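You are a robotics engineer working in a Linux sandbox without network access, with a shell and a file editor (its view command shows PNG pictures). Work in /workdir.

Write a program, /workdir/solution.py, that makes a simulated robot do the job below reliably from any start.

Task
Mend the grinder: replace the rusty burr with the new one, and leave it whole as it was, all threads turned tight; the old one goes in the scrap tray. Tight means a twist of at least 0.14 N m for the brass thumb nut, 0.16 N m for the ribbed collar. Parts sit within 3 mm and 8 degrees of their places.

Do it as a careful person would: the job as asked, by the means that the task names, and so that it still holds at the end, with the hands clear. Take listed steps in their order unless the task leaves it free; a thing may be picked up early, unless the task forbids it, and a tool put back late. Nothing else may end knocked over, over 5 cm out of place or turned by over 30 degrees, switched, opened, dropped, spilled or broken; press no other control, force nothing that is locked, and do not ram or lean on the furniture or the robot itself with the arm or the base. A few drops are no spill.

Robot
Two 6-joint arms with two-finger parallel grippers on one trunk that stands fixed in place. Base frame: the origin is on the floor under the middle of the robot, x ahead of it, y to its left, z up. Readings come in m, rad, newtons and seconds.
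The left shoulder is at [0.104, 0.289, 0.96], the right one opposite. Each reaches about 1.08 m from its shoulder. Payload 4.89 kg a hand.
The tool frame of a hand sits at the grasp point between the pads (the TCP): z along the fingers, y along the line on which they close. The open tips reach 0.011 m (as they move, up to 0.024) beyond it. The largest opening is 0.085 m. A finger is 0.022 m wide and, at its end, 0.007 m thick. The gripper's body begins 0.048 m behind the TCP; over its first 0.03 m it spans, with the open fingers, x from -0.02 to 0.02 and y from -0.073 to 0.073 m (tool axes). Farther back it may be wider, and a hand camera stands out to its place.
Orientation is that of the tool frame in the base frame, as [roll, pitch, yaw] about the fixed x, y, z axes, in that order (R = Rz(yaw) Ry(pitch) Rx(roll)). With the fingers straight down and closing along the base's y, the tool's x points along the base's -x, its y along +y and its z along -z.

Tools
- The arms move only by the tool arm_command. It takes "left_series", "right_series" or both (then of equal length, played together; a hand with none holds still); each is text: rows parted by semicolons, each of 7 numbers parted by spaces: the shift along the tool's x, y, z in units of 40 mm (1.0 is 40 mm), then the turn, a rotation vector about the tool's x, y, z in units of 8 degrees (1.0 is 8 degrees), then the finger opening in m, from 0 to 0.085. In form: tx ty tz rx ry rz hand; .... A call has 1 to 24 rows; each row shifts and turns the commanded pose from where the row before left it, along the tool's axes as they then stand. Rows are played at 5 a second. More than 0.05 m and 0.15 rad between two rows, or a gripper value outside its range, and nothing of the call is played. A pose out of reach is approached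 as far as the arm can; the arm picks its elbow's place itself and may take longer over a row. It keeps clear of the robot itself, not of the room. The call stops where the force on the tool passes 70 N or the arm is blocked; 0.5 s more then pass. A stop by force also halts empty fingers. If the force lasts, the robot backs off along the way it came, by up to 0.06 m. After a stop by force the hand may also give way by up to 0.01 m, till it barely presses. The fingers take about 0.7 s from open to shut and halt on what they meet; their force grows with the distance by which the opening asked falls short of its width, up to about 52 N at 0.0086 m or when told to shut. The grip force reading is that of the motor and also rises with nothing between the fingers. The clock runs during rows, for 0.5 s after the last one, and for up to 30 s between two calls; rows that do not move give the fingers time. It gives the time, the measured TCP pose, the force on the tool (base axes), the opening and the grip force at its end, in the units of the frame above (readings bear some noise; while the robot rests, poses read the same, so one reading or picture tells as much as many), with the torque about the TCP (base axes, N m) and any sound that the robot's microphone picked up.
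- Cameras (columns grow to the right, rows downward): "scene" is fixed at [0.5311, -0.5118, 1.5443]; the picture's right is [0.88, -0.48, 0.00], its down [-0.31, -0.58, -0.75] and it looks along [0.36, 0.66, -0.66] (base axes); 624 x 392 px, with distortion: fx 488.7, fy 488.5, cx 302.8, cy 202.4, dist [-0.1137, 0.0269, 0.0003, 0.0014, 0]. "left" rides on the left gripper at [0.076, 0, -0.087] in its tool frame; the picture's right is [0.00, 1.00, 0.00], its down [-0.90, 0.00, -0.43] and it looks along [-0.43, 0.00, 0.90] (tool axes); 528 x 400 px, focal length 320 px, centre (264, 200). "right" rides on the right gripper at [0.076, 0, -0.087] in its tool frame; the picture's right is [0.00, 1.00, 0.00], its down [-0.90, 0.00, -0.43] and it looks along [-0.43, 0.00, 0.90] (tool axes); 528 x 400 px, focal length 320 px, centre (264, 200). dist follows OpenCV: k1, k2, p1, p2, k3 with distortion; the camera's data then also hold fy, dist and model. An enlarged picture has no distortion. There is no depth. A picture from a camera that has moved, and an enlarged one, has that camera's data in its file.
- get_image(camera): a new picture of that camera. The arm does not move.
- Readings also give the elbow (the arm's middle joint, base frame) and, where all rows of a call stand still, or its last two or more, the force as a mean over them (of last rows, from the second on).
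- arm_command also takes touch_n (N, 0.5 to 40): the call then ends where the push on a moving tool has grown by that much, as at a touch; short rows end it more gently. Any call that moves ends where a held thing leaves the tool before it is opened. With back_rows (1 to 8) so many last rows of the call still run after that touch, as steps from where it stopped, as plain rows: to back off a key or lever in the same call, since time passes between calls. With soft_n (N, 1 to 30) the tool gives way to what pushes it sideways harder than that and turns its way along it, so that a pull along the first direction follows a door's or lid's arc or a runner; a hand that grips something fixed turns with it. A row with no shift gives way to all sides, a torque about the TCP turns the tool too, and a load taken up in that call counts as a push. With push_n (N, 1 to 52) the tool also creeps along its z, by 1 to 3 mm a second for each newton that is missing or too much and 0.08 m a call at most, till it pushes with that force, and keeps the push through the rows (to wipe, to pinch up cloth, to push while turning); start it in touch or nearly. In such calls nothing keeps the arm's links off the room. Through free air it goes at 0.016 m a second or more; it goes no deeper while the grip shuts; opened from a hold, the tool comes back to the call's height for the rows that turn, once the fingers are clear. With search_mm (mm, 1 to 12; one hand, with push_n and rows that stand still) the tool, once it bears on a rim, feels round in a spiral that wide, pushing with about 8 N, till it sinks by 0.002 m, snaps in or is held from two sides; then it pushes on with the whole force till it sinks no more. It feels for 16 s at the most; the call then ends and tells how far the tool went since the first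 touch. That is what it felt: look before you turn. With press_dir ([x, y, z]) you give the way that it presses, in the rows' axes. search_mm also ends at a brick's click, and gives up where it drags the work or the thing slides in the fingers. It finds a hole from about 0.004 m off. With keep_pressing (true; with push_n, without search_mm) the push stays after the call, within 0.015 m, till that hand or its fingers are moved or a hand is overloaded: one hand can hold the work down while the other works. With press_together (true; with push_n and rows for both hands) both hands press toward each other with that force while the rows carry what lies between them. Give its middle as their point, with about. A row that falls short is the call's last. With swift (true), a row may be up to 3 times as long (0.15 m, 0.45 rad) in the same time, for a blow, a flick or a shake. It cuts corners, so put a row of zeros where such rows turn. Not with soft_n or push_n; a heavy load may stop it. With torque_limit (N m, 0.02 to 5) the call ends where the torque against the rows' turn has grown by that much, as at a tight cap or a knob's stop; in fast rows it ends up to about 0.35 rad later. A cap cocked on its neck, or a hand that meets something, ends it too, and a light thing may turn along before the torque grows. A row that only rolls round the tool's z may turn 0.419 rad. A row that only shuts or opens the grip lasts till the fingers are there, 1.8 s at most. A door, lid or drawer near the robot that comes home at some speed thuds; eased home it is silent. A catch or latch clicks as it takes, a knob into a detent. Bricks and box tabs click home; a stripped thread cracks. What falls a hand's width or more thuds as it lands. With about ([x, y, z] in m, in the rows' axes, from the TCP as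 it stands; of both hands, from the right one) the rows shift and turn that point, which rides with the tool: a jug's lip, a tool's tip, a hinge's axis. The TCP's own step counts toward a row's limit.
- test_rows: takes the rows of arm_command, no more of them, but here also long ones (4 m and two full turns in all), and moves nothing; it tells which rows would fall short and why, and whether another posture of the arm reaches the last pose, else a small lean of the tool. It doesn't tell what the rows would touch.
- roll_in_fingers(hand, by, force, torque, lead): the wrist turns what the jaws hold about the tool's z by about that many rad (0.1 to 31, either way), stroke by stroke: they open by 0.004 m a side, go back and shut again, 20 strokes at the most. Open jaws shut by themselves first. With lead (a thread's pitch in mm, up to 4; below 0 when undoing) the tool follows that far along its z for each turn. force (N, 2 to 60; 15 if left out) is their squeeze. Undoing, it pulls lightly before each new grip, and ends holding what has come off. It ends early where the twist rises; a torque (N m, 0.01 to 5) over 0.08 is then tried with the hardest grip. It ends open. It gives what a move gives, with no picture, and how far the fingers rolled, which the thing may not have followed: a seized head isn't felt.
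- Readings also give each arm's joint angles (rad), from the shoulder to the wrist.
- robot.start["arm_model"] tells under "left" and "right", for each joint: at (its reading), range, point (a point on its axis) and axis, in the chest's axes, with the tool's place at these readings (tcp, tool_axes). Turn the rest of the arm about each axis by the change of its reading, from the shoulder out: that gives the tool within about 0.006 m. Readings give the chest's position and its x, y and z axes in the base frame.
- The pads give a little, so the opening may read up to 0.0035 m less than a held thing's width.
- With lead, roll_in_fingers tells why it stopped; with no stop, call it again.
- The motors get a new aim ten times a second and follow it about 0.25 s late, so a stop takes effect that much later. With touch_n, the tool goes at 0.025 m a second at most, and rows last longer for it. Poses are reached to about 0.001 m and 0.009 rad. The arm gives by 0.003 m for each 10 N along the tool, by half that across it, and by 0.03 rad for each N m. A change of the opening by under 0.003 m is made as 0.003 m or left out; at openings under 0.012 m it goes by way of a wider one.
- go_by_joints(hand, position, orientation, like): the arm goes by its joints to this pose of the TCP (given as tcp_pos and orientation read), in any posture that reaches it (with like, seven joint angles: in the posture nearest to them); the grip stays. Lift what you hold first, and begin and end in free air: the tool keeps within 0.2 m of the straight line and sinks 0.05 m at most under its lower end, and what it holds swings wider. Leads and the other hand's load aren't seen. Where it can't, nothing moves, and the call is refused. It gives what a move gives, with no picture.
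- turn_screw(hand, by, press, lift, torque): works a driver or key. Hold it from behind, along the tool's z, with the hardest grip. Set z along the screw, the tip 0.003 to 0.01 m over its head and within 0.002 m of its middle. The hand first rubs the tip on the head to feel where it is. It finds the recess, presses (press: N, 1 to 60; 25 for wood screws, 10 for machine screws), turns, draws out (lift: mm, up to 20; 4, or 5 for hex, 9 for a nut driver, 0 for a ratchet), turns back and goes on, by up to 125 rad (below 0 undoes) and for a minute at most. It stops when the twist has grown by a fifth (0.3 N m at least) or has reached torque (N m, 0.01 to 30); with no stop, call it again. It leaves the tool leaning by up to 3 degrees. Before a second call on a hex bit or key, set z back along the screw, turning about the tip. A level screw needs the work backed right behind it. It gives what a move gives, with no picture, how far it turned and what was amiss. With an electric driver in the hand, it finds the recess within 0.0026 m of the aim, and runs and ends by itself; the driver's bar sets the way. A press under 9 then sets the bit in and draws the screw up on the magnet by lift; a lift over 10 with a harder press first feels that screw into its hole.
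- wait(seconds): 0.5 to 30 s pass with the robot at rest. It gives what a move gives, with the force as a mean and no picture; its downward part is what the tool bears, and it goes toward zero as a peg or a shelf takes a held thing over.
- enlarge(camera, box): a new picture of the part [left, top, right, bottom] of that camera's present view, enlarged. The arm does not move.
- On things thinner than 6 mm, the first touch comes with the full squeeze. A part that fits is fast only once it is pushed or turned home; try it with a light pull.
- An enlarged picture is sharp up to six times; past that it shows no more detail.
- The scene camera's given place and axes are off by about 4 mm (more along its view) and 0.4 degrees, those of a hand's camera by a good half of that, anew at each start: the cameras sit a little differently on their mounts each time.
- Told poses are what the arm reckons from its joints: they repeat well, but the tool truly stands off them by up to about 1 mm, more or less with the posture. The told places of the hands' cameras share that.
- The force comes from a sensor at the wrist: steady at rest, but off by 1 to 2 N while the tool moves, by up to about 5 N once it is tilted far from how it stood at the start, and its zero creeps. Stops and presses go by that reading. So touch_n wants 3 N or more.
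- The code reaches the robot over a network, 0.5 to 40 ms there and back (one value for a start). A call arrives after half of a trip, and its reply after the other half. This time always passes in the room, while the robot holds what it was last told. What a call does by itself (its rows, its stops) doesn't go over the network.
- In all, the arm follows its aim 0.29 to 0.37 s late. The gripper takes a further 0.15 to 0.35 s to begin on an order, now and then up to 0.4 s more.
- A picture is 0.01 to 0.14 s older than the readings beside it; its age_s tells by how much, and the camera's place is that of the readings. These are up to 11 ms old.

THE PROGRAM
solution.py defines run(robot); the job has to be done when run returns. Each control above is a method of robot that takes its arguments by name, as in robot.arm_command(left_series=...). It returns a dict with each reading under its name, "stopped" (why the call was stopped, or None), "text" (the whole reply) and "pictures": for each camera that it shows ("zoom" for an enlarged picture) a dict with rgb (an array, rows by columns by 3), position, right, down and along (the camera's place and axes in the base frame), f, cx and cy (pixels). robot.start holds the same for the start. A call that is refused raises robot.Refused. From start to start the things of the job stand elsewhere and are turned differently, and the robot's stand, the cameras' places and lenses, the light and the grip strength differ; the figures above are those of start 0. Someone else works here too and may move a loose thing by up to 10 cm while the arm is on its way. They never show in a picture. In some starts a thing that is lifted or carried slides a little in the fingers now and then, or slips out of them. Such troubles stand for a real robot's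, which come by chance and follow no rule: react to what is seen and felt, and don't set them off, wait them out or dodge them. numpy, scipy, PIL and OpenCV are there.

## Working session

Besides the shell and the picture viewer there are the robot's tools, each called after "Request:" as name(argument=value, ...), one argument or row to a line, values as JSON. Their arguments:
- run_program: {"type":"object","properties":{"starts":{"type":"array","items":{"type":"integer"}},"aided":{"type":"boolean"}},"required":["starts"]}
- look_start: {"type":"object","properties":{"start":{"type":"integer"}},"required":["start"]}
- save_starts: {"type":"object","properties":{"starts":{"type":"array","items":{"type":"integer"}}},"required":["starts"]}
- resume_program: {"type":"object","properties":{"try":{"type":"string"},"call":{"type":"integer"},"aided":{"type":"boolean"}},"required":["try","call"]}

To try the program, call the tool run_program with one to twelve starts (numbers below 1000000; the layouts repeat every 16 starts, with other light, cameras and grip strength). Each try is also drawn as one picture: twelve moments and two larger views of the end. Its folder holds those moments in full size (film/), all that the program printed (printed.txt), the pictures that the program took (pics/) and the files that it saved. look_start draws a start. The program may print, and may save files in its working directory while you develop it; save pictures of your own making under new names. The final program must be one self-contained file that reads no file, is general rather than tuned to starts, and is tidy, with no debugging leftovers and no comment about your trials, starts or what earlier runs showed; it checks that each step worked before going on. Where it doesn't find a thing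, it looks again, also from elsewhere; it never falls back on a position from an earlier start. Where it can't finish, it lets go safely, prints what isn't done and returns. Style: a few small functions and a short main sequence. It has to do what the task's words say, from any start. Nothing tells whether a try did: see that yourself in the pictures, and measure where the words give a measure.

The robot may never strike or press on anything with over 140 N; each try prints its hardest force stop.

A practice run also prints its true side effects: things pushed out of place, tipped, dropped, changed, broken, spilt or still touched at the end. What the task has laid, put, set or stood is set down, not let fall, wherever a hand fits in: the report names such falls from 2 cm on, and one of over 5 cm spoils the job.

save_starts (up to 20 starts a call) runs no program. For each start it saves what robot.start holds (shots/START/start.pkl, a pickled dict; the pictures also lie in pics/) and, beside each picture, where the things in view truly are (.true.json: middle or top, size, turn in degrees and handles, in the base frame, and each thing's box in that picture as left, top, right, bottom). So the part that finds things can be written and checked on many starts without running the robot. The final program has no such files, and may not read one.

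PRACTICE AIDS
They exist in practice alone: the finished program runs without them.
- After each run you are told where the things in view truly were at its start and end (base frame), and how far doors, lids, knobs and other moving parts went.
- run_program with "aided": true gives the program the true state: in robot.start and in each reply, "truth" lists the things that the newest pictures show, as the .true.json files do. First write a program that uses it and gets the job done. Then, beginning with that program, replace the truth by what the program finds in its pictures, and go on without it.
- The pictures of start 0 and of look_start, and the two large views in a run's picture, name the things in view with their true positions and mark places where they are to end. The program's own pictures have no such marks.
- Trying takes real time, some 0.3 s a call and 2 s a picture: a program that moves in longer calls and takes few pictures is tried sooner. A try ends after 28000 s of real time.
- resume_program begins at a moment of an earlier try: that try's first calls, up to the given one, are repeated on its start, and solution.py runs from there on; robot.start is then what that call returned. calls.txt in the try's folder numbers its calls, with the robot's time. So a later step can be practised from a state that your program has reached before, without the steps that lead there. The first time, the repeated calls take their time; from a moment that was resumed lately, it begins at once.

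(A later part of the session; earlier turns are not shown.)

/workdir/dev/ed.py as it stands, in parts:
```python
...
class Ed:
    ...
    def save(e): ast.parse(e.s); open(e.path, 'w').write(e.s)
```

```bash
cd /workdir; sed -n 420,850p solution.py
```

```text
def find_heading(view, grinder):
    """The grinder's pose, turned to fit the straight edges of its red housing and the place of its button."""
    def redness(colours):
        return (colours[..., 0] - colours[..., 1]) / (colours[..., 0] + colours[..., 1] + 30)

    _, colours = view.grid(grinder[:3, 3] + (0, 0, BODY_TOP), 0.11, 0.001)
    down, right = np.nan_to_num(np.gradient(cv2.GaussianBlur(redness(colours), (0, 0), 2.0)))
    slope = (right + 1j * down)[np.hypot(right, down) > 0.02]
    yaws = np.radians(np.arange(0, 90, 0.2))
    votes = np.exp(30 * (np.cos(4 * (np.angle(slope) - yaws[:, None])) - 1)) @ abs(slope) ** 2

    def button(pose):
        disc, ring = (np.nan_to_num(redness(sample(view.rgb, view.pixel(apply(pose, circle(radius, BUTTON)))))).mean()
                      for radius in (0.003, 0.013))
        return ring - disc + 0.05 * np.cos(heading(pose) - heading(grinder))

    return max((upright(grinder[:3, 3], yaws[votes.argmax()] + k * np.pi / 2) for k in range(4)), key=button)


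def find_tray(view, centre):
    """The pose of the scrap tray's floor: a yellow rectangle of the right size, seen whole."""
    points, colours = view.grid((*centre[:2], TABLE + 0.02), 0.5, 0.002)
    red, green, blue = np.moveaxis(np.nan_to_num(colours), 2, 0)
    yellow = np.uint8((green > 2.2 * blue + 5) & (red > green) & (red < 1.7 * green))
    for contour in cv2.findContours(yellow, cv2.RETR_EXTERNAL, cv2.CHAIN_APPROX_SIMPLE)[0]:
        middle, sides, angle = cv2.minAreaRect(contour)
        if abs(0.002 * np.sort(sides)[::-1] - TRAY_SIZE).max() < 0.018:
            place = points[0, 0, :2] + 0.002 * np.array(middle)
            return upright((*place, TABLE + TRAY_FLOOR), np.radians(angle + 90 * (sides[1] > sides[0])))
    return None


def find_room(view, centre):
    """Places on the green bench and the wooden table beside it, each with how far it is bare round them."""
    points, colours = view.grid((*centre[:2], TABLE), 0.4, 0.002)
    tint = np.log(np.nan_to_num(colours) + 4)
    tint -= tint.mean(2, keepdims=True)
    tint -= np.median(tint[tint[..., 1] - tint[..., 0] > 0.08], axis=0)
    room = np.zeros(tint.shape[:2])
    for shade, spread in ((0, 0.09), (WOOD, 0.05)):
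        bare = np.pad(np.uint8(norm(tint - shade, axis=2) < spread), 1)
        for rim in cv2.findContours(bare, cv2.RETR_EXTERNAL, cv2.CHAIN_APPROX_SIMPLE)[0]:
            if cv2.contourArea(rim) > 6000:
                top = cv2.fillConvexPoly(0 * bare, cv2.convexHull(rim), 1)
                to_things, to_rim = (0.002 * cv2.distanceTransform(mask, cv2.DIST_L2, 5) for mask in (bare, top))
                room = np.maximum(room, np.minimum(to_things, to_rim - 0.018)[1:-1, 1:-1])
    return points[::5, ::5].reshape(-1, 3), room[::5, ::5].ravel()


# ---------------------------------------------------------------- the arm

def fingertip(opening):
    """How far the fingertips reach beyond the TCP."""
    return np.interp(opening, (0.02, 0.039, 0.056, 0.085), (0.024, 0.0215, 0.018, 0.011))


def hull(opening):
    """Points on the fingers, their links, the gripper's body, the wrist and the camera, in the tool frame."""
    half = opening / 2
    boxes = [(0, 0.011, half + 0.008, fingertip(opening)), (0, 0.018, half + 0.02, -0.015),
             (0, 0.02, half + 0.032, -0.03), (0, 0.04, 0.073, -0.06)]
    boxes += [(0, 0.05, 0.045, z) for z in np.arange(-0.21, -0.08, 0.02)]
    boxes += [(0.08, 0.03, 0.035, z) for z in (-0.06, -0.085, -0.11)]
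    return np.array([(x + dx * i, dy * j, z) for x, dx, dy, z in boxes for i in (-1, 0, 1) for j in (-1, -0.4, 0.4, 1)])


class Hand:
    """One arm, with its gripper and its camera."""

    def __init__(self, robot, side):
        self.robot, self.side, self.mount = robot, side, CAMERA
        self.outward = 1 if side == 'left' else -1
        self.shoulder = np.array([0.06, 0.42 * self.outward, 0.96])
        self.opening, self.part, self.hold = WIDE_OPEN, None, None
        self.note(robot.start, True)

    def note(self, reply, aimless=False):
        self.reply = reply
        self.pose = frame(self.read('tcp_pos'), Rotation.from_euler('xyz', self.read('orientation')).as_rotvec())
        stop = reply['stopped'] or ('a pose is out of reach' if 'out of reach' in reply['text'] else '')
        if aimless or stop:
            self.aim = self.pose
        return stop

    def read(self, name):
        return self.reply[f'{self.side}_{name}']

    def bearing(self, pose):
        x, y, _ = pose[:3, 3] - self.shoulder
        return np.arctan2(y, x)

    def distance(self, pose):
        return norm((pose[:3, 3] - self.shoulder)[:2])

    def posture(self, pose):
        """For the tool at pose: the forearm's end from the shoulder, how the wrist leans outward, and its spin."""
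        x, y, z = apply(pose, WRIST) - self.shoulder
        out = np.sqrt(max(0.0, x * x + y * y - 0.133 ** 2))
        plane = upright((0, 0, 0), np.arctan2(y, x) + self.outward * np.arctan2(0.133, out))
        tool = plane.T @ pose
        lean = np.arctan2(tool[0, 2], -tool[2, 2])
        link = np.array([np.cos(lean), 0, np.sin(lean)])
        return apply(plane, (out, 0, z) - 0.0997 * link), lean, np.arctan2(link @ tool[:3, 1], -link @ tool[:3, 0])

    def reaches(self, pose):
        forearm, lean, _ = self.posture(pose)
        return norm(forearm) < 0.812 and lean > -0.6

    def is_folded(self, pose):
        return norm(self.posture(pose)[0]) < 0.33

    def eased(self, pose):
        """The pose, leaning outward as far as it takes to reach it."""
        bearing, pose = self.bearing(pose), pose.copy()
        lean = frame(turn=0.03 * np.array([np.sin(bearing), -np.cos(bearing), 0]))[:3, :3]
        while not self.reaches(pose) and pose[2, 2] < -0.62:
            pose[:3, :3] = lean @ pose[:3, :3]
        return pose

    def above(self, pose, by):
        """A pose so far above this one, leaned and drawn in as far as it takes to reach it."""
        pose = self.eased(raised(pose, by))
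        while norm(self.posture(pose)[0]) > 0.812:
            pose[:3, 3] -= 0.01 * (pose[:3, 3] - self.shoulder) * (1, 1, 0.2)
        return pose

    def way(self, goal, step):
        """Poses from the present aim straight to goal, at most step apart, with the wrist kept in its range."""
        start, shift = self.aim, (goal - self.aim)[:3, 3]
        swing = np.cross(start[:3, 2], goal[:3, 2])
        swing /= np.sinc(np.arctan2(norm(swing), start[:3, 2] @ goal[:3, 2]) / np.pi)
        spin = self.posture(goal)[2] - self.posture(start)[2]
        spin += wrap(heading(inv(frame(turn=swing) @ start) @ goal) - spin)
        count = int(max(norm(shift) / step, np.hypot(norm(swing), spin) / min(0.14, 4 * step))) + 1
        return [frame(start[:3, 3] + shift * share, swing * share) @ frame(-start[:3, 3]) @ start
                @ frame(turn=(0, 0, spin * share)) for share in np.linspace(0, 1, count + 1)]

    def play(self, goal, step, rest=0, **options):
        """Goes straight to goal and rests for so many rows; gives why it was stopped, if it was."""
        poses, self.aim = self.way(goal, step) + [goal] * rest, goal
        moves = [inv(before) @ after for before, after in zip(poses, poses[1:])]
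        rows = [(*move[:3, 3] / 0.04, *Rotation.from_matrix(move[:3, :3]).as_rotvec(degrees=True) / 8, self.opening)
                for move in moves]
        for first in range(0, len(rows), 24):
            series = '; '.join(' '.join(f'{value:.6f}' for value in row) for row in rows[first:first + 24])
            stop = self.note(self.robot.arm_command(**{f'{self.side}_series': series}, **options))
            if stop:
                break
        if self.part and ('left the tool' in stop or self.read('opening') < self.part.span - 0.004):
            lost, self.part = self.part, None
            lost.fallen = lost.ever_fell = True
            lost.pose = lost.resting((*(self.pose @ inv(self.hold))[:2, 3], TABLE), heading(lost.pose))
            raise Mishap(f'the {lost.name} slipped out of the fingers')
        return stop

    def move(self, goal, rest=0):
        stop = self.play(goal, 0.03 if self.part else 0.045, rest)
        if stop:
            raise Mishap(stop)

    def feel(self, goal, force=5):
        """Goes slowly to goal; tells whether it met something on the way."""
        return bool(self.play(goal, 0.005, touch_n=force))

    def press(self, force, **options):
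        """Pushes straight down with this force."""
        self.play(self.aim, 0.01, 5, push_n=force, press_dir=list(-self.aim[2, :3]), **options)
        self.aim = self.pose

    def set_fingers(self, opening):
        self.opening = opening
        self.play(self.aim, 0.01)

    def roll(self, **how):
        stop = self.note(self.robot.roll_in_fingers(hand=self.side, **how), True)
        return stop, abs(self.reply.get('fingers rolled', 0))

    def travel(self, goal, level):
        """Goes to goal by a way on which the TCP crosses the bench no lower than level."""
        if self.aim[2, 3] < level - 0.002:
            self.move(self.above(self.aim, level - self.aim[2, 3]))
        if goal[2, 3] < level - 0.002:
            self.move(self.above(goal, level - goal[2, 3]))
        self.move(self.eased(goal), rest=2)

    def look(self, pose=None, radius=None):
        """A picture; enlarged round pose, if one is given."""
        camera = self.pose @ self.mount
        if pose is None:
            return View(self.robot.get_image(camera=self.side)['pictures'][self.side], camera)
        whole = self.robot.start['pictures'][self.side]
        view, size = View(whole, camera), np.array(whole['rgb'].shape[1::-1]) / 2
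        half = size * np.clip(radius * view.scale(pose) / size[1], 1 / 6, 0.9)
        middle = view.pixel(pose[:3, 3]).clip(half, 2 * size - half)
        box = [int(v) for v in (*(middle - half), *(middle + half))]
        return View(self.robot.enlarge(camera=self.side, box=box)['pictures']['zoom'], camera)

    def calibrate(self, view):
        """Finds how the camera sits on its mount, from a view of the wide open fingers."""
        seen = view.sweep(FINGERTIPS, self.pose, (0.005, 0.005, 0.006, 0, 0, 0))
        seen, share = view.fit(FINGERTIPS, seen, (0.005, 0.005, 0.005, 0, 0, 0.004))
        if share > 0.6:
            self.mount = inv(seen) @ view.camera
            view.camera = self.pose @ self.mount
        return share > 0.6


# ---------------------------------------------------------------- the job

def hold_at(tips, tool, span):
    """The tool's pose in the frame of a part that it holds, from the place of the fingertips."""
    return frame(tips - fingertip(span) * tool[:3, 2]) @ tool


def holds_from_above(part, tilts):
    """The holds on a standing part, each with its cost."""
    part.span, part.tilt, holds = part.width, 0.0, []
    for yaw, tilt in itertools.product(np.arange(24) * np.pi / 12, tilts):
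        tool, depth = downward(yaw, tilt), part.depth - 0.011 * abs(np.sin(tilt))
        holds.append((hold_at(tool[:3, 1] * part.aside - (0, 0, depth), tool, part.span), 2 * abs(tilt)))
    return holds


def holds_across(part, turn):
    """The holds across the upper end of a toppled part, which is to be turned so far toward upright."""
    by_foot, holds = slant(part.pose) > UPSIDE_DOWN, []
    part.span, part.tilt = 2 * part.profile[-1, 0] if by_foot else part.width, max(0.0, slant(part.pose) - turn)
    for yaw, tilt, depth, beyond in itertools.product((0, np.pi), np.arange(48) * np.pi / 24, BITES, BITES):
        tool = downward(yaw, tilt)
        place = (0, 0, depth - part.height) if by_foot else tool[:3, 1] * part.aside - (0, 0, depth)
        holds.append((hold_at(place + beyond * tool[:3, 2], tool, part.span), -60 * (depth + beyond)))
    return holds


def holds_as_it_lies(part, by_ends):
    """The holds by which a part that lies against something can be taken away: by its ends, or across its foot."""
    part.span, part.tilt, holds = part.height if by_ends else 2 * part.profile[-1, 0], slant(part.pose), []
    place = part.middle if by_ends else np.array([0, 0, 0.004 - part.height])
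    level = frame(turn=(0, -np.clip(part.tilt, 1.57, 1.8), 0)) @ upright((0, 0, 0), by_ends * np.pi / 2)
    for yaw, tilt, skew, aside, beyond in itertools.product((0, np.pi), LEANS[::2], (0, 0.3, -0.3),
                                                            (0, 0.007, -0.007), (0.003, -0.003)):
        tool, cost = level @ downward(yaw + skew, tilt), abs(tilt) + 3 * abs(skew) + 60 * abs(aside) - 100 * beyond
        holds.append((hold_at(place + tool[:3, :3] @ (aside, 0, beyond), tool, part.span), cost))
    return holds


def vantage(pose, distance, yaw, tilt=0.18, ray=0.25):
    """The tool's pose from which its camera sees pose at this distance, past whatever it holds."""
    return frame(pose[:3, 3]) @ downward(yaw, tilt) @ frame(-CAMERA[:3, 3] - distance * np.array([-ray, 0, 1]))


class Job:
    """What is known of the bench, and the steps of the work."""

    def __init__(self, robot):
        *self.stack, self.new_burr = make_parts()
        self.robot, self.neck, self.parts = robot, self.stack[0], self.stack[1:] + [self.new_burr]
        self.hands = [Hand(robot, 'left'), Hand(robot, 'right')]        # the first does the work
        self.hand = self.grinder = self.tray = self.room = None
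        self.blocked = []       # poses that the tool could not get to in this step

    # ---- where things are

    def seat_of(self, part):
        return raised(self.grinder, part.seat)

    def housing(self):
        return self.grinder @ frame((0, -0.0055, 0))

    def top(self):
        """The height of the grinder as far as it is built."""
        return TABLE + max(STUD_TOP, *(part.seat for part in self.stack))

    def rise(self, part, pose):
        """How far a part has to go up from pose to be clear of the grinder."""
        below = [other.seat for other in self.stack if other is not part]
        return max(0.01, TABLE + max(STUD_TOP, *below) + 0.008 + part.height - pose[2, 3])

    def is_on_axis(self, pose):
        return norm((pose - self.grinder)[:2, 3]) < 0.02 and pose[2, 3] > TABLE + BODY_TOP

    def clearance(self, points, but):
        """The least distance from these points to the grinder, the tray's walls and the parts, but for one."""
        blocks = [(self.housing(), HOUSING / 2 - 0.007, 0.008, TABLE + BODY_TOP),
                  (self.grinder @ frame(BUTTON), (0, 0), 0.008, TABLE + BODY_TOP + 0.006),
                  (self.grinder, (0, 0), self.neck.radius, TABLE + self.neck.seat),
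                  (self.grinder, (0, 0), 0.004, TABLE + STUD_TOP)]
        blocks += [(upright(part.pose[:3, 3]), (0, 0), part.radius, part.pose[2, 3])
                   for part in self.parts if part.pose is not None and part is not but and part is not self.hand.part]
        for side in SIDES * TRAY_SIZE / 2 if self.tray is not None else ():
            blocks.append((self.tray @ frame((*0.9 * side, 0)), TRAY_SIZE / 2 - abs(side), 0.007, TABLE + 0.022))
        return min(np.maximum(norm(np.maximum(abs(apply(inv(pose), points)[:, :2]) - half, 0), axis=1) - radius,
                              points[:, 2] - top).min() for pose, half, radius, top in blocks)

    def go(self, goal):
        """Takes the hand to goal, over the top of the grinder unless it is already near."""
        hand = self.hand
        below = 0.035 + (hand.part.height if hand.part else 0)
        near = norm((goal - hand.aim)[:2, 3]) < 0.06 and slant(inv(hand.aim) @ goal) < 0.7
        hand.travel(goal, min(goal[2, 3], hand.aim[2, 3]) if near else self.top() + 0.015 + below)

    def overlook(self, number, *detail):
        """A view of the bench round the grinder, from one of several places."""
        ahead, aside, yaw, tilt = OVERLOOKS[number]
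        self.go(vantage(upright(self.grinder[:3, 3] + (ahead, aside, 0)), 0.5, yaw, tilt, 0.13 + tilt))
        if not self.hand.part and self.hand.opening < WIDE_OPEN:
            self.hand.set_fingers(WIDE_OPEN)
        return self.hand.look(*detail)

    def take_over(self, hand):
        """Readies one hand, and moves the other out of its way."""
        if hand is not self.hand:
            idle = self.hands[hand is self.hands[0]]
            idle.travel(frame(idle.shoulder * (1, 1.6, 1) + (0.26, 0, 0.16)) @ downward(0, 0), 1.1)
            self.hand = hand
        if hand.mount is CAMERA and not any(hand.calibrate(self.overlook(k)) for k in range(len(OVERLOOKS))):
            raise Mishap('the camera does not show the fingers')

    def hand_for(self, pose):
        """Readies the working hand, or the other one if the pose lies far out on its side."""
        if not self.hand.part:
            self.take_over(min(self.hands, key=lambda hand: max(FAR, hand.distance(pose))))
        return self.hand

    def survey(self):
        view = self.overlook(0)
        self.room, tray = find_room(view, self.grinder[:3, 3]), find_tray(view, self.grinder[:3, 3])
        self.tray = self.tray if tray is None else tray
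        self.grinder = find_heading(view, self.grinder)
        for part in self.stack:
            part.pose = self.seat_of(part)

    def could_stand(self, part, place, view):
        """Whether a part may stand there: on the grinder if it is high up, else on the bench and in plain view."""
        if place[2] > TABLE + BODY_TOP:
            return part in self.stack or all(abs(apply(inv(self.housing()), place)[:2]) < HOUSING / 2)
        sightline = np.linspace(place + (0, 0, 0.02), view.camera[:3, 3], 30)
        red, green, blue = sample(view.rgb, view.pixel(circle(part.radius + 0.015, (*place[:2], TABLE))))[:, 0].T
        return np.mean((green > 1.08 * red) | (green > 1.3 * blue)) > 0.3 and self.clearance(sightline, part) > 0

    def could_lie(self, part, pose):
        """Whether a part may lie so: on the grinder, or on the bench and not where another part is."""
        ground = part.ground(pose)
        *place, level = apply(inv(self.housing()), ground)
        if all(np.abs(place) < HOUSING / 2):
            return BODY_TOP - 0.015 < level < self.top() - TABLE + 0.015
        if abs(level) > 0.012 or not part.may_rest(pose) and self.clearance(ground[None], part) > part.size:
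            return False
        return all(norm((other.pose[:3, 3] - ground)[:2]) > other.radius for other in self.parts if other is not part)

    def seek_standing(self, part, number):
        """Where the part seems to stand, as seen from one of the overlooks."""
        heights = [part.seat] if part in self.stack else [part.height]
        if part.pose is not None:
            heights += [height for height in (part.height, part.seat, BODY_TOP + part.height) if height not in heights]
        yaw = heading(self.grinder if part.pose is None else part.pose)
        for height in heights:
            hand = self.hand_for(self.grinder)
            view, centre = self.overlook(number), np.array([*self.grinder[:2, 3], TABLE + height])
            places = view.search(part.outline, centre, 0.6 if height < BODY_TOP else 0.16)
            guesses = [upright(place, yaw) for place in places if self.could_stand(part, place, view)][:3]
            yield from [hand.look(guess, 2 * part.radius).shows(part, guess) for guess in guesses]

    def seek_lying(self, part, turn):
        """Where the part seems to lie: on the grinder, along its walls and on the bench round where it last was."""
        last = part.ground(part.pose)
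        places = [self.grinder[:3, 3] + (0, 0, level) for level in (BODY_TOP, self.top() - TABLE - 0.015)]
        places += [apply(self.housing(), np.append(side * (HOUSING / 2 + part.radius), 0)) for side in SIDES]
        places += [(last[0] + x, last[1] + y, TABLE) for x, y in itertools.product((-0.18, 0, 0.18), repeat=2)]
        for place in sorted(places, key=lambda place: norm((place - last)[:2])):
            guess = part.resting(place, 0)
            if self.approach(part, guess, turn, (0.48, 0.34)):
                yield self.hand.look(guess, 0.1 + part.size).tumbled(part, guess, 0.1, partial(self.could_lie, part))

    def sightings(self, part):
        """Where the part may be, as the whole bench is searched from one place after another."""
        if part.fallen and norm((part.pose - self.grinder)[:2, 3]) < 0.03:
            yield self.seat_of(part)
        yield part.pose
        for number, turn in enumerate((0, 0.8, -0.8, 0.4)):
            yield from self.seek_standing(part, number)
            if part.fallen or part.pose is not None and number == 3:
                yield from self.seek_lying(part, turn)

    def approach(self, part, guess, turn, distances=(0.18, 0.26, 0.36)):
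        """Takes the camera to the first of the distances from guess that gives a clear view; tells whether one did."""
        hand = self.hand_for(guess)
        farther, ray = (hand.part.height / 2 - 0.01, 0.25 - 2 * hand.part.radius) if hand.part else (0, 0.25)
        for distance, more in itertools.product(distances, (0, 0.5, -0.5, 1, -1, 1.6, -1.6)):
            pose = hand.eased(vantage(guess, distance + farther, hand.bearing(guess) + turn + more, ray=ray))
            eye, place = apply(pose, CAMERA[:3, 3]), guess[:3, 3]
            sightline = np.linspace(place + (eye - place) * 0.033 / distance, eye, 25)
            clear = self.clearance(apply(pose, hull(hand.opening)), part) > 0.015
            if clear and self.clearance(sightline, part) > 0.005 and hand.reaches(pose) and not hand.is_folded(pose):
                self.go(pose)
                return True
        return False

    def inspect(self, part, guess):
        """The exact pose of the part if the camera shows it about at guess, else None."""
        lying, axis = None, guess[:3, 2]
        if slant(guess) > ASKEW:
            view = self.hand.look(guess @ frame(part.middle), 1.2 * part.size + 0.015)
            lying = view.tumbled(part, guess, 0.015,
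                                 lambda pose: pose[:3, 2] @ axis > 0.75 and self.could_lie(part, pose))
            guess = guess if lying is None else lying
            if slant(guess) > TOPPLED:
                return lying
            guess = part.resting(part.ground(guess), heading(guess))
        view = self.hand.look(guess, 1.2 * part.radius + 0.008)
        pose = view.shows(part, guess)
        if pose is None:
            return lying if lying is not None and slant(lying) > ASKEW else None
        if part.ever_fell and 180 in part.rests and not self.is_on_axis(pose) and view.is_reversed(part, pose, 0.015):
            return pose @ part.flip
        return pose

    def locate(self, part):
        """Finds a part exactly, and so the grinder if the part sits on it."""
        guesses = (guess for guess in self.sightings(part) if guess is not None)
        looks = (self.inspect(part, guess) for guess in guesses for turn in (0, 0.4)
                 if self.approach(part, guess, turn))
        pose = next((pose for pose in looks if pose is not None), None)
        if pose is None:
            raise Lost(f'the {part.name} is nowhere to be seen')
        part.pose = pose if slant(pose) > 0.07 else upright(pose[:3, 3], heading(pose))
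        if not part.measured and abs(pose[2, 3] - TABLE - part.seat) < 0.005:
            part.seat, part.measured = pose[2, 3] - TABLE, True
        if self.is_seated(part):
            self.grinder = upright((*pose[:2, 3], TABLE), heading(self.grinder))
```

```bash
cd /workdir; sed -n 850,1264p solution.py
```

```text
            self.grinder = upright((*pose[:2, 3], TABLE), heading(self.grinder))
            self.stack = [other for other in self.stack if other is not part] + [part]
            for other in self.stack[:-1]:
                other.pose = self.seat_of(other)
        elif part in self.stack and not self.is_over_seat(part):
            self.stack.remove(part)

    def neighbours(self, part, within):
        """The loose parts near this one, the nearest first."""
        gaps = {other: norm((other.pose - part.pose)[:2, 3]) - other.radius
                for other in self.parts if other is not part and other not in self.stack}
        return [other for other in sorted(gaps, key=gaps.get) if gaps[other] < within]

    def is_seated(self, part):
        level = abs(part.pose[2, 3] - TABLE - part.seat) < 0.002 and slant(part.pose) < 0.07
        return level and (part in self.stack or self.is_on_axis(part.pose))

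    def is_over_seat(self, part):
        x, y, z = (part.pose - self.seat_of(part))[:3, 3]
        return np.hypot(x, y) < 0.004 and -0.002 < z < 0.012 and slant(part.pose) < 0.07

    def locate_tray(self):
        hand = self.hand
        for number in range(-1, len(OVERLOOKS)):
            if number < 0 and self.tray is not None:
                self.go(vantage(self.tray, 0.34, hand.bearing(self.tray)))
            tray = find_tray(hand.look() if number < 0 else self.overlook(number), self.grinder[:3, 3])
            if tray is not None:
                self.tray = tray
                return
        raise Lost('the scrap tray is nowhere to be seen')

    # ---- planning

    def strain(self, part, pose, hold):
        """How awkward it is to hold the part at pose in this way; infinite where it cannot be done."""
        hand, tool, on_axis = self.hand, pose @ hold, self.is_on_axis(pose) and slant(pose) < TOPPLED
        forearm, _, spin = hand.posture(tool)
        forearm += hand.shoulder
        if abs(spin) > 2.9 or not hand.reaches(raised(tool, self.rise(part, pose) if on_axis else 0.025)):
            return np.inf
        if apply(tool, hull(part.span))[:, 2].min() < part.ground(pose)[2] + 0.0019 or forearm[2] < TABLE + 0.09:
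            return np.inf
        gap = 1.0 if on_axis else min(self.clearance(apply(tool, hull(part.opening())), part),
                                      self.clearance(forearm[None], part) - 0.07)
        return np.inf if gap < 0.001 else 0.1 * abs(spin) + 2 * (abs(spin) > 1.9) + 30 * max(0.0, 0.012 - gap)

    def plan(self, part, holds, goals):
        """Cost and hold: the easiest way to take the part that also serves to put it at one of the goals."""
        least, best = np.inf, None
        for hold, cost in holds:
            cost += self.strain(part, part.pose, hold)
            offsets = [part.pose @ hold - tool for tool in self.blocked]
            cost += (0, 0.3, np.inf)[min(2, sum(norm(off) < 0.6 and norm(off[:, 3]) < 0.03 for off in offsets))]
            if cost < least:
                cost += min(self.strain(part, goal, hold) for goal in goals)
                least, best = (cost, hold) if cost < least else (least, best)
        return least, best

    def plan_rescue(self, part):
        """A hold on a part that has toppled or stands in a tight spot, if there is one."""
        tilt, place, (x, y, _) = slant(part.pose), part.ground(part.pose), part.pose[:3, 2]
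        yaws = np.arange(12) * np.pi / 6 if tilt > np.pi - ASKEW else [np.arctan2(y, x)]

        def option(kind, yaw):
            part.pose = part.resting(place, yaw, tilt)
            holds = kind(part)
            goals = [part.resting((*place[:2], TABLE + 0.25), yaw + turn, part.tilt) for turn in TURNS]
            return *self.plan(part, holds, goals), part.pose

        hold = self.plan(part, holds_from_above(part, LEANS), [part.pose])[1] if tilt < TOPPLED else None
        for kind in (partial(holds_across, turn=RIGHTING), partial(holds_across, turn=0),
                     partial(holds_as_it_lies, by_ends=True), partial(holds_as_it_lies, by_ends=False)):
            if hold is None and tilt > TOPPLED:
                _, hold, part.pose = min((option(kind, yaw) for yaw in yaws), key=lambda option: option[0])
        return hold

    def free_spot(self, part, hold):
        """A place on the bench for a part held in this way: roomy, clear of the hand and near the grinder."""
        def is_bare(point):
            return room[norm(places - point, axis=1).argmin()] > 0

        places, room = self.room
        for other in self.parts:
            if other is not part and other.pose is not None:
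                room = np.minimum(room, norm((places - other.pose[:3, 3])[:, :2], axis=1) - other.radius - 0.01)
        reach = norm((places - self.hands[0].shoulder)[:, :2], axis=1)
        costs = 0.15 * norm(places - self.grinder[:3, 3], axis=1) - np.minimum(room - part.radius, 0.045)
        costs += reach > NEAR
        if part.tilt > TOPPLED:     # it is to be taken up again with a leaning hand
            costs += 0.5 * (reach - 0.79).clip(0) - 0.5 * room.clip(0, 0.12)
        tips, best, least = np.outer((-1, 1), (0, part.span / 2 + 0.015, 0)), None, np.inf
        for index, turn in itertools.product(np.argsort(costs), TURNS):
            if costs[index] < least and room[index] > part.radius + 0.008:
                spot = part.resting(places[index], heading(part.pose) + turn, part.tilt)
                lengthwise = np.sin(part.tilt) * abs(np.cos(heading(spot) - self.hands[0].bearing(spot)))
                cost = costs[index] + 0.02 * self.strain(part, spot, hold) + 0.03 * lengthwise
                if cost < least and all(is_bare(tip) for tip in apply(spot @ hold, tips)):
                    cost += max(0.0, 0.035 - self.clearance(apply(spot @ hold, hull(part.opening())), part))
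                    best, least = (spot, cost) if cost < least else (best, least)
        if best is None:
            raise Mishap(f'there is no room for the {part.name}')
        return best

    def seats(self, part):
        return [self.seat_of(part) @ upright((0, 0, 0), 2 * np.pi * k / part.ways) for k in range(part.ways)]

    # ---- handling

    def reach_for(self, part, hold):
        hand, tool = self.hand, part.pose @ hold
        hand.opening, way_in = part.opening(), np.array([0, 0, -1])
        if part.aside:      # one finger has to go in along its wall
            way_in = tool[:3, 2] if slant(part.pose) > TOPPLED else -part.pose[:3, 2]
        self.go(hand.eased(frame(-0.045 * way_in) @ tool))
        if hand.feel(tool):
            self.blocked.append(tool)
            raise Mishap(f'the fingers met something on their way to the {part.name}')

    def take(self, part, hold):
        """Grips the part, unscrews it if need be and lifts it clear."""
        hand, fitted = self.hand, self.is_on_axis(part.pose)
        self.reach_for(part, hold)
        if part.pitch and self.is_over_seat(part):
            self.unscrew(part)
        else:
            hold = hold @ frame((1, 0, 1) * (inv(part.pose @ hold) @ hand.pose)[:3, 3])
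        hand.set_fingers(0)
        if not -0.003 < hand.read('opening') - part.span < 0.003 + part.lugs * (slant(part.pose) > TOPPLED):
            raise Mishap(f'the fingers did not close on the {part.name}')
        hand.part, hand.hold, part.tight = part, hold, False
        self.stack = [other for other in self.stack if other is not part]
        if fitted:
            self.lift()

    def lift(self):
        """Draws the held part straight up, till it is clear of the grinder."""
        hand, part = self.hand, self.hand.part
        if hand.feel(hand.eased(raised(hand.aim, self.rise(part, hand.pose @ inv(hand.hold)))), 12):
            self.let_go()
            raise Mishap(f'the {part.name} is caught')

    def check_hold(self):
        """Sees how far the part has slid down in the fingers."""
        hand, part = self.hand, self.hand.part
        hand.move(hand.aim, rest=1)
        pose = hand.pose @ inv(hand.hold)
        view = hand.look(pose, 1.2 * part.radius + 0.008)
        seen = view.sweep(part.outline, raised(pose, -0.004), (0.0006, 0.0006, 0.007, 0, 0, 0))
        seen, share = view.fit(part.outline, seen, (0.0005, 0.0005, 0.003, 0, 0, 0))
        if share > 0.3:
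            hand.hold = raised(hand.hold, (pose - seen)[2, 3])

    def lower(self, goal, beyond):
        """Lowers the held part toward goal till it bears."""
        hand = self.hand
        foot = np.array([0, 0, -hand.part.height])
        x, y, _ = apply(hand.aim @ inv(hand.hold), foot) - apply(hand.pose @ inv(hand.hold), foot)
        if not hand.feel(frame((x, y, -beyond)) @ goal @ hand.hold, 4):
            raise Mishap(f'there is nothing under the {hand.part.name}')

    def gap(self, goal):
        """How far the held part is above goal."""
        return (self.hand.pose @ inv(self.hand.hold) - goal)[2, 3]

    def let_go(self):
        hand, part = self.hand, self.hand.part
        opening = (part.span if part else hand.read('opening')) + 0.022
        if part:
            hand.part, part.pose, part.fallen = None, hand.pose @ inv(hand.hold), part.tilt > 0
        hand.set_fingers(min(WIDE_OPEN, opening))
        hand.move(hand.above(hand.aim, 0.035))

    def set_down(self, spot):
        hand = self.hand
        self.go(raised(spot, 0.025) @ hand.hold)
        if slant(hand.part.pose) < TOPPLED:
            self.check_hold()
        hand.move(raised(spot, 0.015) @ hand.hold, rest=1)
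        self.lower(spot, 0.015)
        if self.gap(spot) > 0.008:
            raise Mishap(f'something is in the way of the {hand.part.name}')
        self.let_go()

    def set_aside(self, part, hold):
        spot = self.free_spot(part, hold)
        self.take(part, hold)
        self.set_down(spot)

    def insert(self, seat):
        """Lowers the held part onto its seat or the start of its thread, feeling round for the way in."""
        hand, part = self.hand, self.hand.part
        rise, start = self.rise(part, seat), raised(seat, part.travel)
        self.go(raised(seat, rise) @ hand.hold)
        self.check_hold()
        for turn in (0, 0.07, -0.07):
            hand.move(raised(seat, rise) @ upright((0, 0, 0), turn) @ hand.hold, rest=1)
            self.lower(start @ upright((0, 0, 0), turn), 0.006)
            for _ in range(3):
                if self.gap(start) > 0.002:
                    hand.press(8, search_mm=3)
            hand.press(3)
            if norm((hand.pose @ inv(hand.hold) - seat)[:2, 3]) > 0.0045:
                break
            if self.gap(start) < 0.002:
                return
            self.lift()
        raise Mishap(f'the {part.name} does not go in')

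    def unscrew(self, part):
        if not self.is_seated(part):        # a thread that has only just caught binds till it is turned in
            self.hand.roll(by=0.6, force=30, lead=1000 * part.pitch, torque=part.twist)
        for _ in range(8):
            stop, _ = self.hand.roll(by=-31, force=60, lead=-1000 * part.pitch)
            if 'come off' in stop:
                return
            if stop or self.hand.pose[2, 3] - part.pose[2, 3] > 0.015 + fingertip(part.width) - part.depth:
                break
        raise Mishap(f'the {part.name} does not come off its thread')

    def screw_on(self, part):
        """Turns the part home, and then feels whether it bears the twist that it should."""
        hand, turned = self.hand, 0
        hand.part = None
        part.pose = self.seat_of(part)
        while turned < 2 * np.pi * part.travel / part.pitch + 8:
            stop, rolled = hand.roll(by=31, force=30, lead=1000 * part.pitch, torque=part.twist + 0.08)
            turned += rolled + 1
            if stop:
                break
        hand.opening = part.width + 0.011
        part.tight = 'nothing' not in stop and self.bears(part.twist + 0.08)
        self.let_go()

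    def bears(self, twist):
        """Turns on with the hardest grip, in small steps; tells whether the twist grew that far."""
        hand = self.hand
        if hand.posture(hand.aim)[2] > 1.5:
            hand.move(hand.aim @ frame(turn=(0, 0, -1.5)))
        hand.note(self.robot.wait(seconds=3))
        free, times = hand.read('wrist_torque')[2], 0
        hand.set_fingers(0)
        for _ in range(15):
            hand.move(hand.aim @ frame(turn=(0, 0, 0.03)))
            times += int((hand.read('wrist_torque')[2] - free) / twist)
            if times >= 2:
                return True
        return False

    def recover(self):
        """After a mishap: puts down what the hand still holds and draws back."""
        hand = self.hand
        for _ in range(3):
            try:
                if not hand.part:
                    return self.let_go()
                if self.is_on_axis(hand.pose @ inv(hand.hold)):
                    self.lift()
                self.survey()
                return self.set_down(self.free_spot(hand.part, hand.hold))
            except Mishap as mishap:
                print(mishap)
        if hand.part:
            hand.feel(raised(hand.aim, TABLE - hand.aim[2, 3]))
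        self.let_go()

    # ---- the steps

    def shift(self, part, exact=False):
        """Gives a part a better stand elsewhere; tells whether the fingers could get at it."""
        if not exact:
            self.locate(part)
        self.survey()
        hold = self.plan_rescue(part)
        if hold is not None:
            self.set_aside(part, hold)
        return hold is not None

    def attempt(self, part, goals, act):
        """Acts on a part with a hold that suits one of the goals; where there is none, makes for one."""
        holds = holds_from_above(part, [0] if part.pitch else [tilt for tilt in LEANS if 0 <= tilt < 0.6])
        _, hold = self.plan(part, holds if slant(part.pose) < ASKEW and self.hand is self.hands[0] else [], goals)
        if hold is not None:
            act(hold)
        elif not self.shift(part, exact=True) and not any(self.shift(other) for other in self.neighbours(part, 0.1)):
            raise Mishap(f'the fingers cannot get at the {part.name}')

    def clear_up(self, part, mishap):
        """Lifts away what may hide a lost part, or checks the things round one that was not reached."""
        lost = isinstance(mishap, Lost)
        for other in self.neighbours(part, 0.25 if lost else 0.17):
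            if lost and part.fallen and min(other.radius, other.height) > 1.4 * part.radius:
                self.shift(other)
            elif self.blocked and not lost:
                self.locate(other)

    def repeat(self, part, is_done, goals, act):
        """Acts on a part till a look at it shows that the step is done."""
        self.blocked, searches, mishaps = [], 0, []
        for left in range(TRIES, -1, -1):
            try:
                if mishaps:
                    self.clear_up(part, mishaps.pop())
                self.locate(part)
                if is_done():
                    return
                if left:
                    self.attempt(part, goals(), act)
            except Mishap as mishap:
                print(mishap)
                self.recover()
                mishaps, searches = [mishap], searches + isinstance(mishap, Lost)
                if searches == SEARCHES:
                    break
        raise Mishap(f'giving up on the {part.name}')

    def begin(self):
        """Finds the grinder, chooses the hand, and finds the rest with that hand's camera."""
        pictures = (self.robot.get_image(camera='scene') if k else self.robot.start for k in range(3))
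        found = (find_grinder(reply['pictures']['scene']) for reply in pictures)
        self.grinder = next((pose for pose in found if pose is not None), None)
        if self.grinder is None:
            raise Lost('the grinder is nowhere to be seen')
        self.hands.sort(key=lambda hand: hand.distance(self.grinder))
        self.look_round()
        if self.stretch(self.hands[1]) < self.stretch(self.hands[0]):
            self.hands.reverse()
            self.look_round()

    def look_round(self):
        lid = self.stack[-1]
        lid.measured = False
        self.take_over(self.hands[0])
        self.locate(lid)
        self.survey()
        if self.tray is None:
            self.locate_tray()
        self.locate(self.new_burr)

    def stretch(self, hand):
        """How near this hand comes to the end of its reach in the job."""
        grinder, burr, tray = (hand.distance(pose) for pose in (self.grinder, self.new_burr.pose, self.tray))
        return max(grinder - 0.89, burr - 1.0, tray - 1.04, 0)

    def put_aside(self, part):
        def is_done():
            return part.pose[2, 3] < TABLE + part.height + 0.008 and slant(part.pose) < 0.07

        self.survey()
        self.repeat(part, is_done, lambda: [part.pose], lambda hold: self.set_aside(part, hold))

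    def scrap(self, part):
        def spots():
            return [raised(self.tray, part.height) @ upright((0, 0, 0), k * np.pi / 4) for k in range(8)]

        def act(hold):
            self.take(part, hold)
            self.locate_tray()
            self.set_down(min(spots(), key=lambda spot: self.strain(part, spot, hold)))

        def is_done():
            return all(abs((inv(self.tray) @ part.pose)[:2, 3]) < TRAY_SIZE / 2 - 0.01) and not part.fallen

        self.locate_tray()
        self.repeat(part, is_done, spots, act)
        self.new_burr.seat, self.new_burr.measured = part.seat, True      # it is to sit where the old one sat

    def mount(self, part):
        def act(hold):
            if part.pitch and self.is_over_seat(part) and not part.tight:
                self.reach_for(part, hold)
            else:
                self.take(part, hold)
                self.locate(self.stack[-1])
                if part.key is not None:
                    self.grinder = find_heading(self.hand.look(), self.grinder)
                self.insert(min(self.seats(part), key=lambda seat: self.strain(part, seat, hold)))
            if part.pitch:
                self.screw_on(part)
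            else:
                self.let_go()

        def is_done():
            return self.is_seated(part) and (part.tight if part.pitch else not part.fallen)

        self.repeat(part, is_done, lambda: self.seats(part), act)

    def stand_clear(self):
        if self.hand:
            if self.hand.part:
                self.recover()
            self.go(frame(self.hand.shoulder * (1, 0.8, 1) + (0.4, 0, 0.15)) @ downward(0, 0))


def run(robot):
    job = Job(robot)
    old_burr, *others = job.stack[1:]
    steps = [('find the things', job.begin, ())]
    steps += [(f'take off the {part.name}', job.put_aside, (part,)) for part in others[::-1]]
    steps += [('scrap the rusty burr', job.scrap, (old_burr,))]
    steps += [(f'fit the {part.name}', job.mount, (part,)) for part in [job.new_burr, *others]]
    steps += [('check the scrap tray', job.scrap, (old_burr,))]
    try:
        while steps:
            _, step, arguments = steps[0]
            step(*arguments)
            job.take_over(job.hands[0])
            steps.pop(0)
        print('The grinder is mended.')
    except (Mishap, robot.Refused) as mishap:
        print(f'Stopped: {mishap}. Not done: ' + ', '.join(name for name, _, _ in steps))
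    try:
        job.stand_clear()
    except (Mishap, robot.Refused) as mishap:
        print(f'The hand is not drawn back: {mishap}')
```

```bash
cd /workdir; cat runs/049_start130/calls.txt | cut -c1-200 | head -70; ls runs/049_start130/pics | head -40; cat dev/hook.py
```

```text
1 3.3 s arm_command
2 5.1 s arm_command
3 5.1 s get_image
4 6.8 s arm_command
5 6.8 s get_image
6 6.9 s enlarge
7 7.0 s enlarge
8 7.2 s enlarge
9 9.8 s arm_command
10 9.8 s enlarge
11 12.4 s arm_command
12 12.4 s get_image
13 13.7 s arm_command
14 13.7 s get_image
15 14.6 s enlarge
16 14.6 s enlarge
17 14.8 s enlarge
18 17.8 s arm_command
19 19.4 s arm_command
20 19.4 s enlarge
21 20.7 s arm_command
22 23.9 s arm_command
23 23.9 s get_image
24 26.5 s arm_command
25 26.5 s enlarge
26 28.2 s arm_command
27 30.7 s arm_command
28 31.9 s arm_command
29 33.1 s arm_command
30 34.0 s arm_command
31 36.8 s arm_command
32 39.2 s arm_command
33 40.2 s arm_command
34 40.2 s enlarge
35 41.3 s arm_command
36 42.4 s arm_command
37 44.4 s arm_command
38 48.2 s arm_command
39 48.2 s get_image
40 51.1 s arm_command
41 53.6 s arm_command
42 54.6 s arm_command
43 54.6 s enlarge
44 55.7 s arm_command
45 56.8 s arm_command
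46 58.8 s arm_command
47 62.0 s arm_command
48 62.0 s get_image
49 65.0 s arm_command
50 67.4 s arm_command
51 68.4 s arm_command
52 68.4 s enlarge
53 69.5 s arm_command
54 70.6 s arm_command
55 72.6 s arm_command
56 75.9 s arm_command
57 75.9 s get_image
58 78.8 s arm_command
59 81.2 s arm_command
60 82.2 s arm_command
61 82.2 s enlarge
62 83.3 s arm_command
63 84.5 s arm_command
64 85.5 s arm_command
65 86.9 s arm_command
66 87.7 s arm_command
67 89.3 s arm_command
68 89.3 s enlarge
69 91.2 s arm_command
70 93.8 s arm_command
000_left.json
000_left.png
000_right.json
000_right.png
000_scene.json
000_scene.png
004_right.json
004_right.png
006_right.json
006_right.png
007_zoom.json
007_zoom.png
008_zoom.json
008_zoom.png
009_zoom.json
009_zoom.png
011_zoom.json
011_zoom.png
014_right.json
014_right.png
016_right.json
016_right.png
017_zoom.json
017_zoom.png
018_zoom.json
018_zoom.png
019_zoom.json
019_zoom.png
023_zoom.json
023_zoom.png
027_right.json
027_right.png
029_zoom.json
029_zoom.png
040_zoom.json
040_zoom.png
047_right.json
047_right.png
052_zoom.json
052_zoom.png


# ======== development logging only ========
import pickle as _pk, sys as _sys, traceback as _tb, time as _tm
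np.set_printoptions(precision=2, suppress=True, linewidth=200)
_run = run
_L = dict(n=0, t=0, truth={}, views=[], last=None, tq=[])
_NAME = {'rusty burr': 'rusty burr', 'thumb nut': 'brass thumb nut', 'ring burr': 'ring burr', 'collar': 'ribbed collar', 'hopper': 'bean hopper', 'lid': 'hopper lid', 'new burr': 'new burr', 'neck': 'coffee grinder'}
import builtins as _bi
_LOG = open('log.txt', 'w'); _OUT = []
def _say(*a): _bi.print(f"[{_L['n']} {_L['t']:.0f}s]", *a, file=_LOG, flush=True)
def print(*a):
    _say('!!', *a); _OUT.append(f"[{_L['n']}] " + ' '.join(map(str, a))[:70])
class _Robot:
    def __init__(s, r): s._r = r; s.start = r.start; s.Refused = r.Refused
    def __getattr__(s, k):
        f = getattr(s._r, k)
        def g(**kw):
            _L['n'] += 1
            r = f(**kw); _L['t'] = r.get('time', _L['t']); _L['last'] = r
            _L['tq'].append(r.get(_L.get('side', 'left') + '_wrist_torque', [0] * 3)[2])
            if 'out of reach' in r['text']: _say('  REACH', r['text'].split('out of reach')[1][:150])
            if r.get('pictures'):
                for t in r.get('truth') or []: _L['truth'][t['name']] = (t, _L['n'])
            if k == 'roll_in_fingers': _say('  roll', kw['by'], 'rolled', r.get('fingers rolled'), 'z', r[kw['hand'] + '_tcp_pos'][2], 'F', r[kw['hand'] + '_contact_force'], (r['stopped'] or '')[:70])
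            elif r['stopped'] and 'touch_n' not in kw: _say('  STOP', r['stopped'][:150])
            snd = [l for l in r['text'].split('\n') if 'sound' in l.lower() or 'heard' in l.lower()]
            if snd: _say('  SOUND', snd); 'thud' in snd[0] and _OUT.append(f"[{_L['n']}] thud")
            return r
        return g
def _truth(part):
    for k, (t, n) in _L['truth'].items():
        if n == _L['n'] and (k == _NAME[part.name] or (part.name == 'rusty burr' and ('old' in k or 'rust' in k)) or (part.name == 'ring burr' and ('outer' in k or 'ring' in k))): return t
def _wrap(cls, name, after=None, before=None):
    f = getattr(cls, name)
    def g(s, *a, **k):
        b = before(s, *a) if before else None
        r = f(s, *a, **k)
        if after: after(s, r, b, *a)
        return r
    setattr(cls, name, g)
def _look(s, v, b, *a):
    _L['views'].append(dict(n=_L['n'], camera=v.camera.copy(), tool=s.pose.copy(), f=v.focal, c=v.centre, at=a[0].copy() if a else None, held=s.part and s.part.name, hold=s.hold, by=_sys._getframe(2).f_code.co_name, truth=_L['last'].get('truth')))
_wrap(Hand, 'look', _look)
_wrap(Job, 'take_over', lambda s, r, b, hand: (_L.update(side=hand.side, hand=hand), b is hand or _say('HAND', hand.side)), lambda s, hand: s.hand)
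_wrap(Hand, 'calibrate', lambda s, r, b, v: (_L.update(side=s.side, hand=s), _say('calibrate', s.side, r, (s.mount - CAMERA)[:3, 3] * 1e3)))
def _fit(s, r, b, *a): _L['share'] = r[1]; _L['fit'] = r[0]
_wrap(View, 'fit', _fit)
def _shows(s, r, b, part, guess, *a):
    _L['views'][-1].setdefault('shows', []).append((part.name, guess.copy(), _L['fit'].copy(), _L['share'], r is not None))
    if r is not None: _L['fit'] = r
    if r is None:
        if _L['share'] > 0.4 or _L['views'][-1]['by'] == 'inspect': _say('    no', part.name, guess[:3, 3] * 1e3, 'share %.2f' % _L['share'])
    else:
        _L['raw'] = r.copy()
        if _L['views'][-1]['by'] != 'inspect': _say('    sighted', part.name, r[:3, 3] * 1e3, 'share %.2f' % _L['share'])
_wrap(View, 'shows', _shows)
def _located(s, r, b, part):
    t = _truth(part); p = part.pose if slant(part.pose) > 0.07 else _L['raw']; e = ''
    if t and part.name != 'neck': e = f"err {((p[:3, 3] - [*t['centre'][:2], t['foot_top_z'][1]]) if t['tilt'] < 5 else apply(p, part.middle) - t['centre']) * 1e3} yaw {np.degrees(heading(p)):.1f} true {t['yaw']} tilt {t['tilt']}"
    d = '' if b is None else (p - b)[:3, 3] * 1e3
    _say('located', part.name, p[:3, 3] * 1e3, 'sl %.1f share %.2f' % (np.degrees(slant(p)), _L['share']), 'vs expected', d, e, 'SEATED' if s.is_seated(part) else '', 'G %.1f' % np.degrees(heading(s.grinder)))
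_wrap(Job, 'locate', _located, lambda s, part: None if part.pose is None else part.pose.copy())
def _held(s, r, b):
    h = s.hand; d = inv(h.hold) - inv(b); raw = inv(h.pose) @ _L['fit']
    _say('  hold', h.part.name, 'in tool', inv(b)[:3, 3] * 1e3, 'changed', d[:3, 3] * 1e3, 'turn %.1f' % np.degrees(Rotation.from_matrix((b @ inv(h.hold))[:3, :3]).magnitude()), 'share %.2f' % _L['share'], 'op', h.read('opening'), 'ff', h.read('finger_force'))
_wrap(Job, 'check_hold', _held, lambda s: s.hand.hold.copy())
_wrap(Job, 'lower', lambda s, r, b, goal, *a: (_L.update(job=s, goal=goal), _say('  lower gap %.1f' % (s.gap(goal) * 1e3), 'F', s.hand.read('contact_force'))))
_wrap(Hand, 'press', lambda s, r, b, f: _say('  press', f, 'off', (s.pose @ inv(s.hold) - _L['goal'])[:3, 3] * 1e3, 'F', s.read('contact_force'), (s.reply['stopped'] or '')[30:100]))
_wrap(Job, 'bears', lambda s, r, b, *a: _say('  bears', r, _L['tq'][b:], 'z', s.hand.read('tcp_pos')[2]), lambda s, t: len(_L['tq']))
_wrap(Job, 'take', lambda s, r, b, part, hold: _say('  took', part.name, 'tilt %.0f' % np.degrees(np.pi - slant(s.hand.aim)), 'op', s.hand.read('opening'), 'ff', s.hand.read('finger_force')))
for _k in ('put_aside', 'scrap', 'mount'): _wrap(Job, _k, None, lambda s, part, k=_k: _say('=====', k, part.name))
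_wrap(Job, 'recover', None, lambda s: _say('RECOVER holding', s.hand.part and s.hand.part.name, s.hand.read('tcp_pos'), 'ff', s.hand.read('finger_force')))
def _over(s, r, b, number, *a):
    f = _sys._getframe(2)
    if f.f_code.co_name == 'seek_standing':
        part = f.f_locals['part']; t = _truth(part)
        if part.pose is not None and f.f_locals['height'] == f.f_locals['heights'][0]: _say('    searching', number, part.name, t and (t['centre'], t['foot_top_z'], 'tilt', t['tilt'], 'yaw', t['yaw']))
_wrap(Job, 'overlook', _over)
def _tumbled(s, r, b, part, guess, spread, may_be):
    _L['views'][-1]['tumbled'] = (part.name, guess.copy(), spread, r)
    if r is not None:
        _L['raw'] = r.copy(); _L['share'] = s.snap(part, r)[1]
        _say('    tumbled', spread, part.name, apply(r, part.middle) * 1e3, 'tilt %.0f axis %.0f share %.2f' % (np.degrees(slant(r)), np.degrees(np.arctan2(r[1, 2], r[0, 2])), _L['share']))
    elif spread < 0.05: _say('    not tumbled', part.name, guess[:3, 3] * 1e3)
_wrap(View, 'tumbled', _tumbled)
_wrap(Job, 'plan_rescue', lambda s, r, b, part: _say('  no rescue', part.name) if r is None else _say('  rescue', part.name, 'slant %.0f -> %.0f span %.1f tool tilt %.0f in part %.0f' % (np.degrees(slant(part.pose)), np.degrees(part.tilt), part.span * 1e3, np.degrees(np.pi - slant(part.pose @ r)), np.degrees(np.pi - slant(r))), 'spin %.2f' % s.hand.posture(part.pose @ r)[2]))
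def run(robot):
    t0 = _tm.process_time()
    try: _run(_Robot(robot))
    except Exception: _tb.print_exc(file=_LOG); _OUT.append(_tb.format_exc()[-400:])
    finally:
        _say('end; cpu %.0f' % (_tm.process_time() - t0)); _pk.dump(_L['views'], open('views.pkl', 'wb'))
        _O = [o for o in _OUT if o != 'DROP' and 'slipped' not in o and 'thud' not in o]; _bi.print(_OUT.count('DROP'), 'drops', sum('slipped' in o for o in _OUT), 'slips', ' | '.join(_O if len(_O) < 6 else _O[:3] + ['...'] + _O[-2:]))
```

```bash
cd /workdir; ls runs/049_start130/pics | grep png | sed -n 14,30p; python3 - <<'E'
from PIL import Image
import glob
fs=sorted(glob.glob('runs/049_start130/pics/*.png'))
fs=[f for f in fs if 27<=int(f.split('/')[-1][:3])<=90][:12]
W,H=528,400
o=Image.new('RGB',(W*4,H*3))
from PIL import ImageDraw
for i,f in enumerate(fs):
    im=Image.open(f).convert('RGB').resize((W,H)); ImageDraw.Draw(im).text((5,5),f.split('/')[-1],fill='yellow'); o.paste(im,(i%4*W,i//4*H))
o.save('dev/o.png')
E
```

```text
019_zoom.png
023_zoom.png
027_right.png
029_zoom.png
040_zoom.png
047_right.png
052_zoom.png
058_right.png
063_zoom.png
070_right.png
075_zoom.png
083_zoom.png
090_zoom.png
097_zoom.png
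102_right.png
104_zoom.png
115_zoom.png
```

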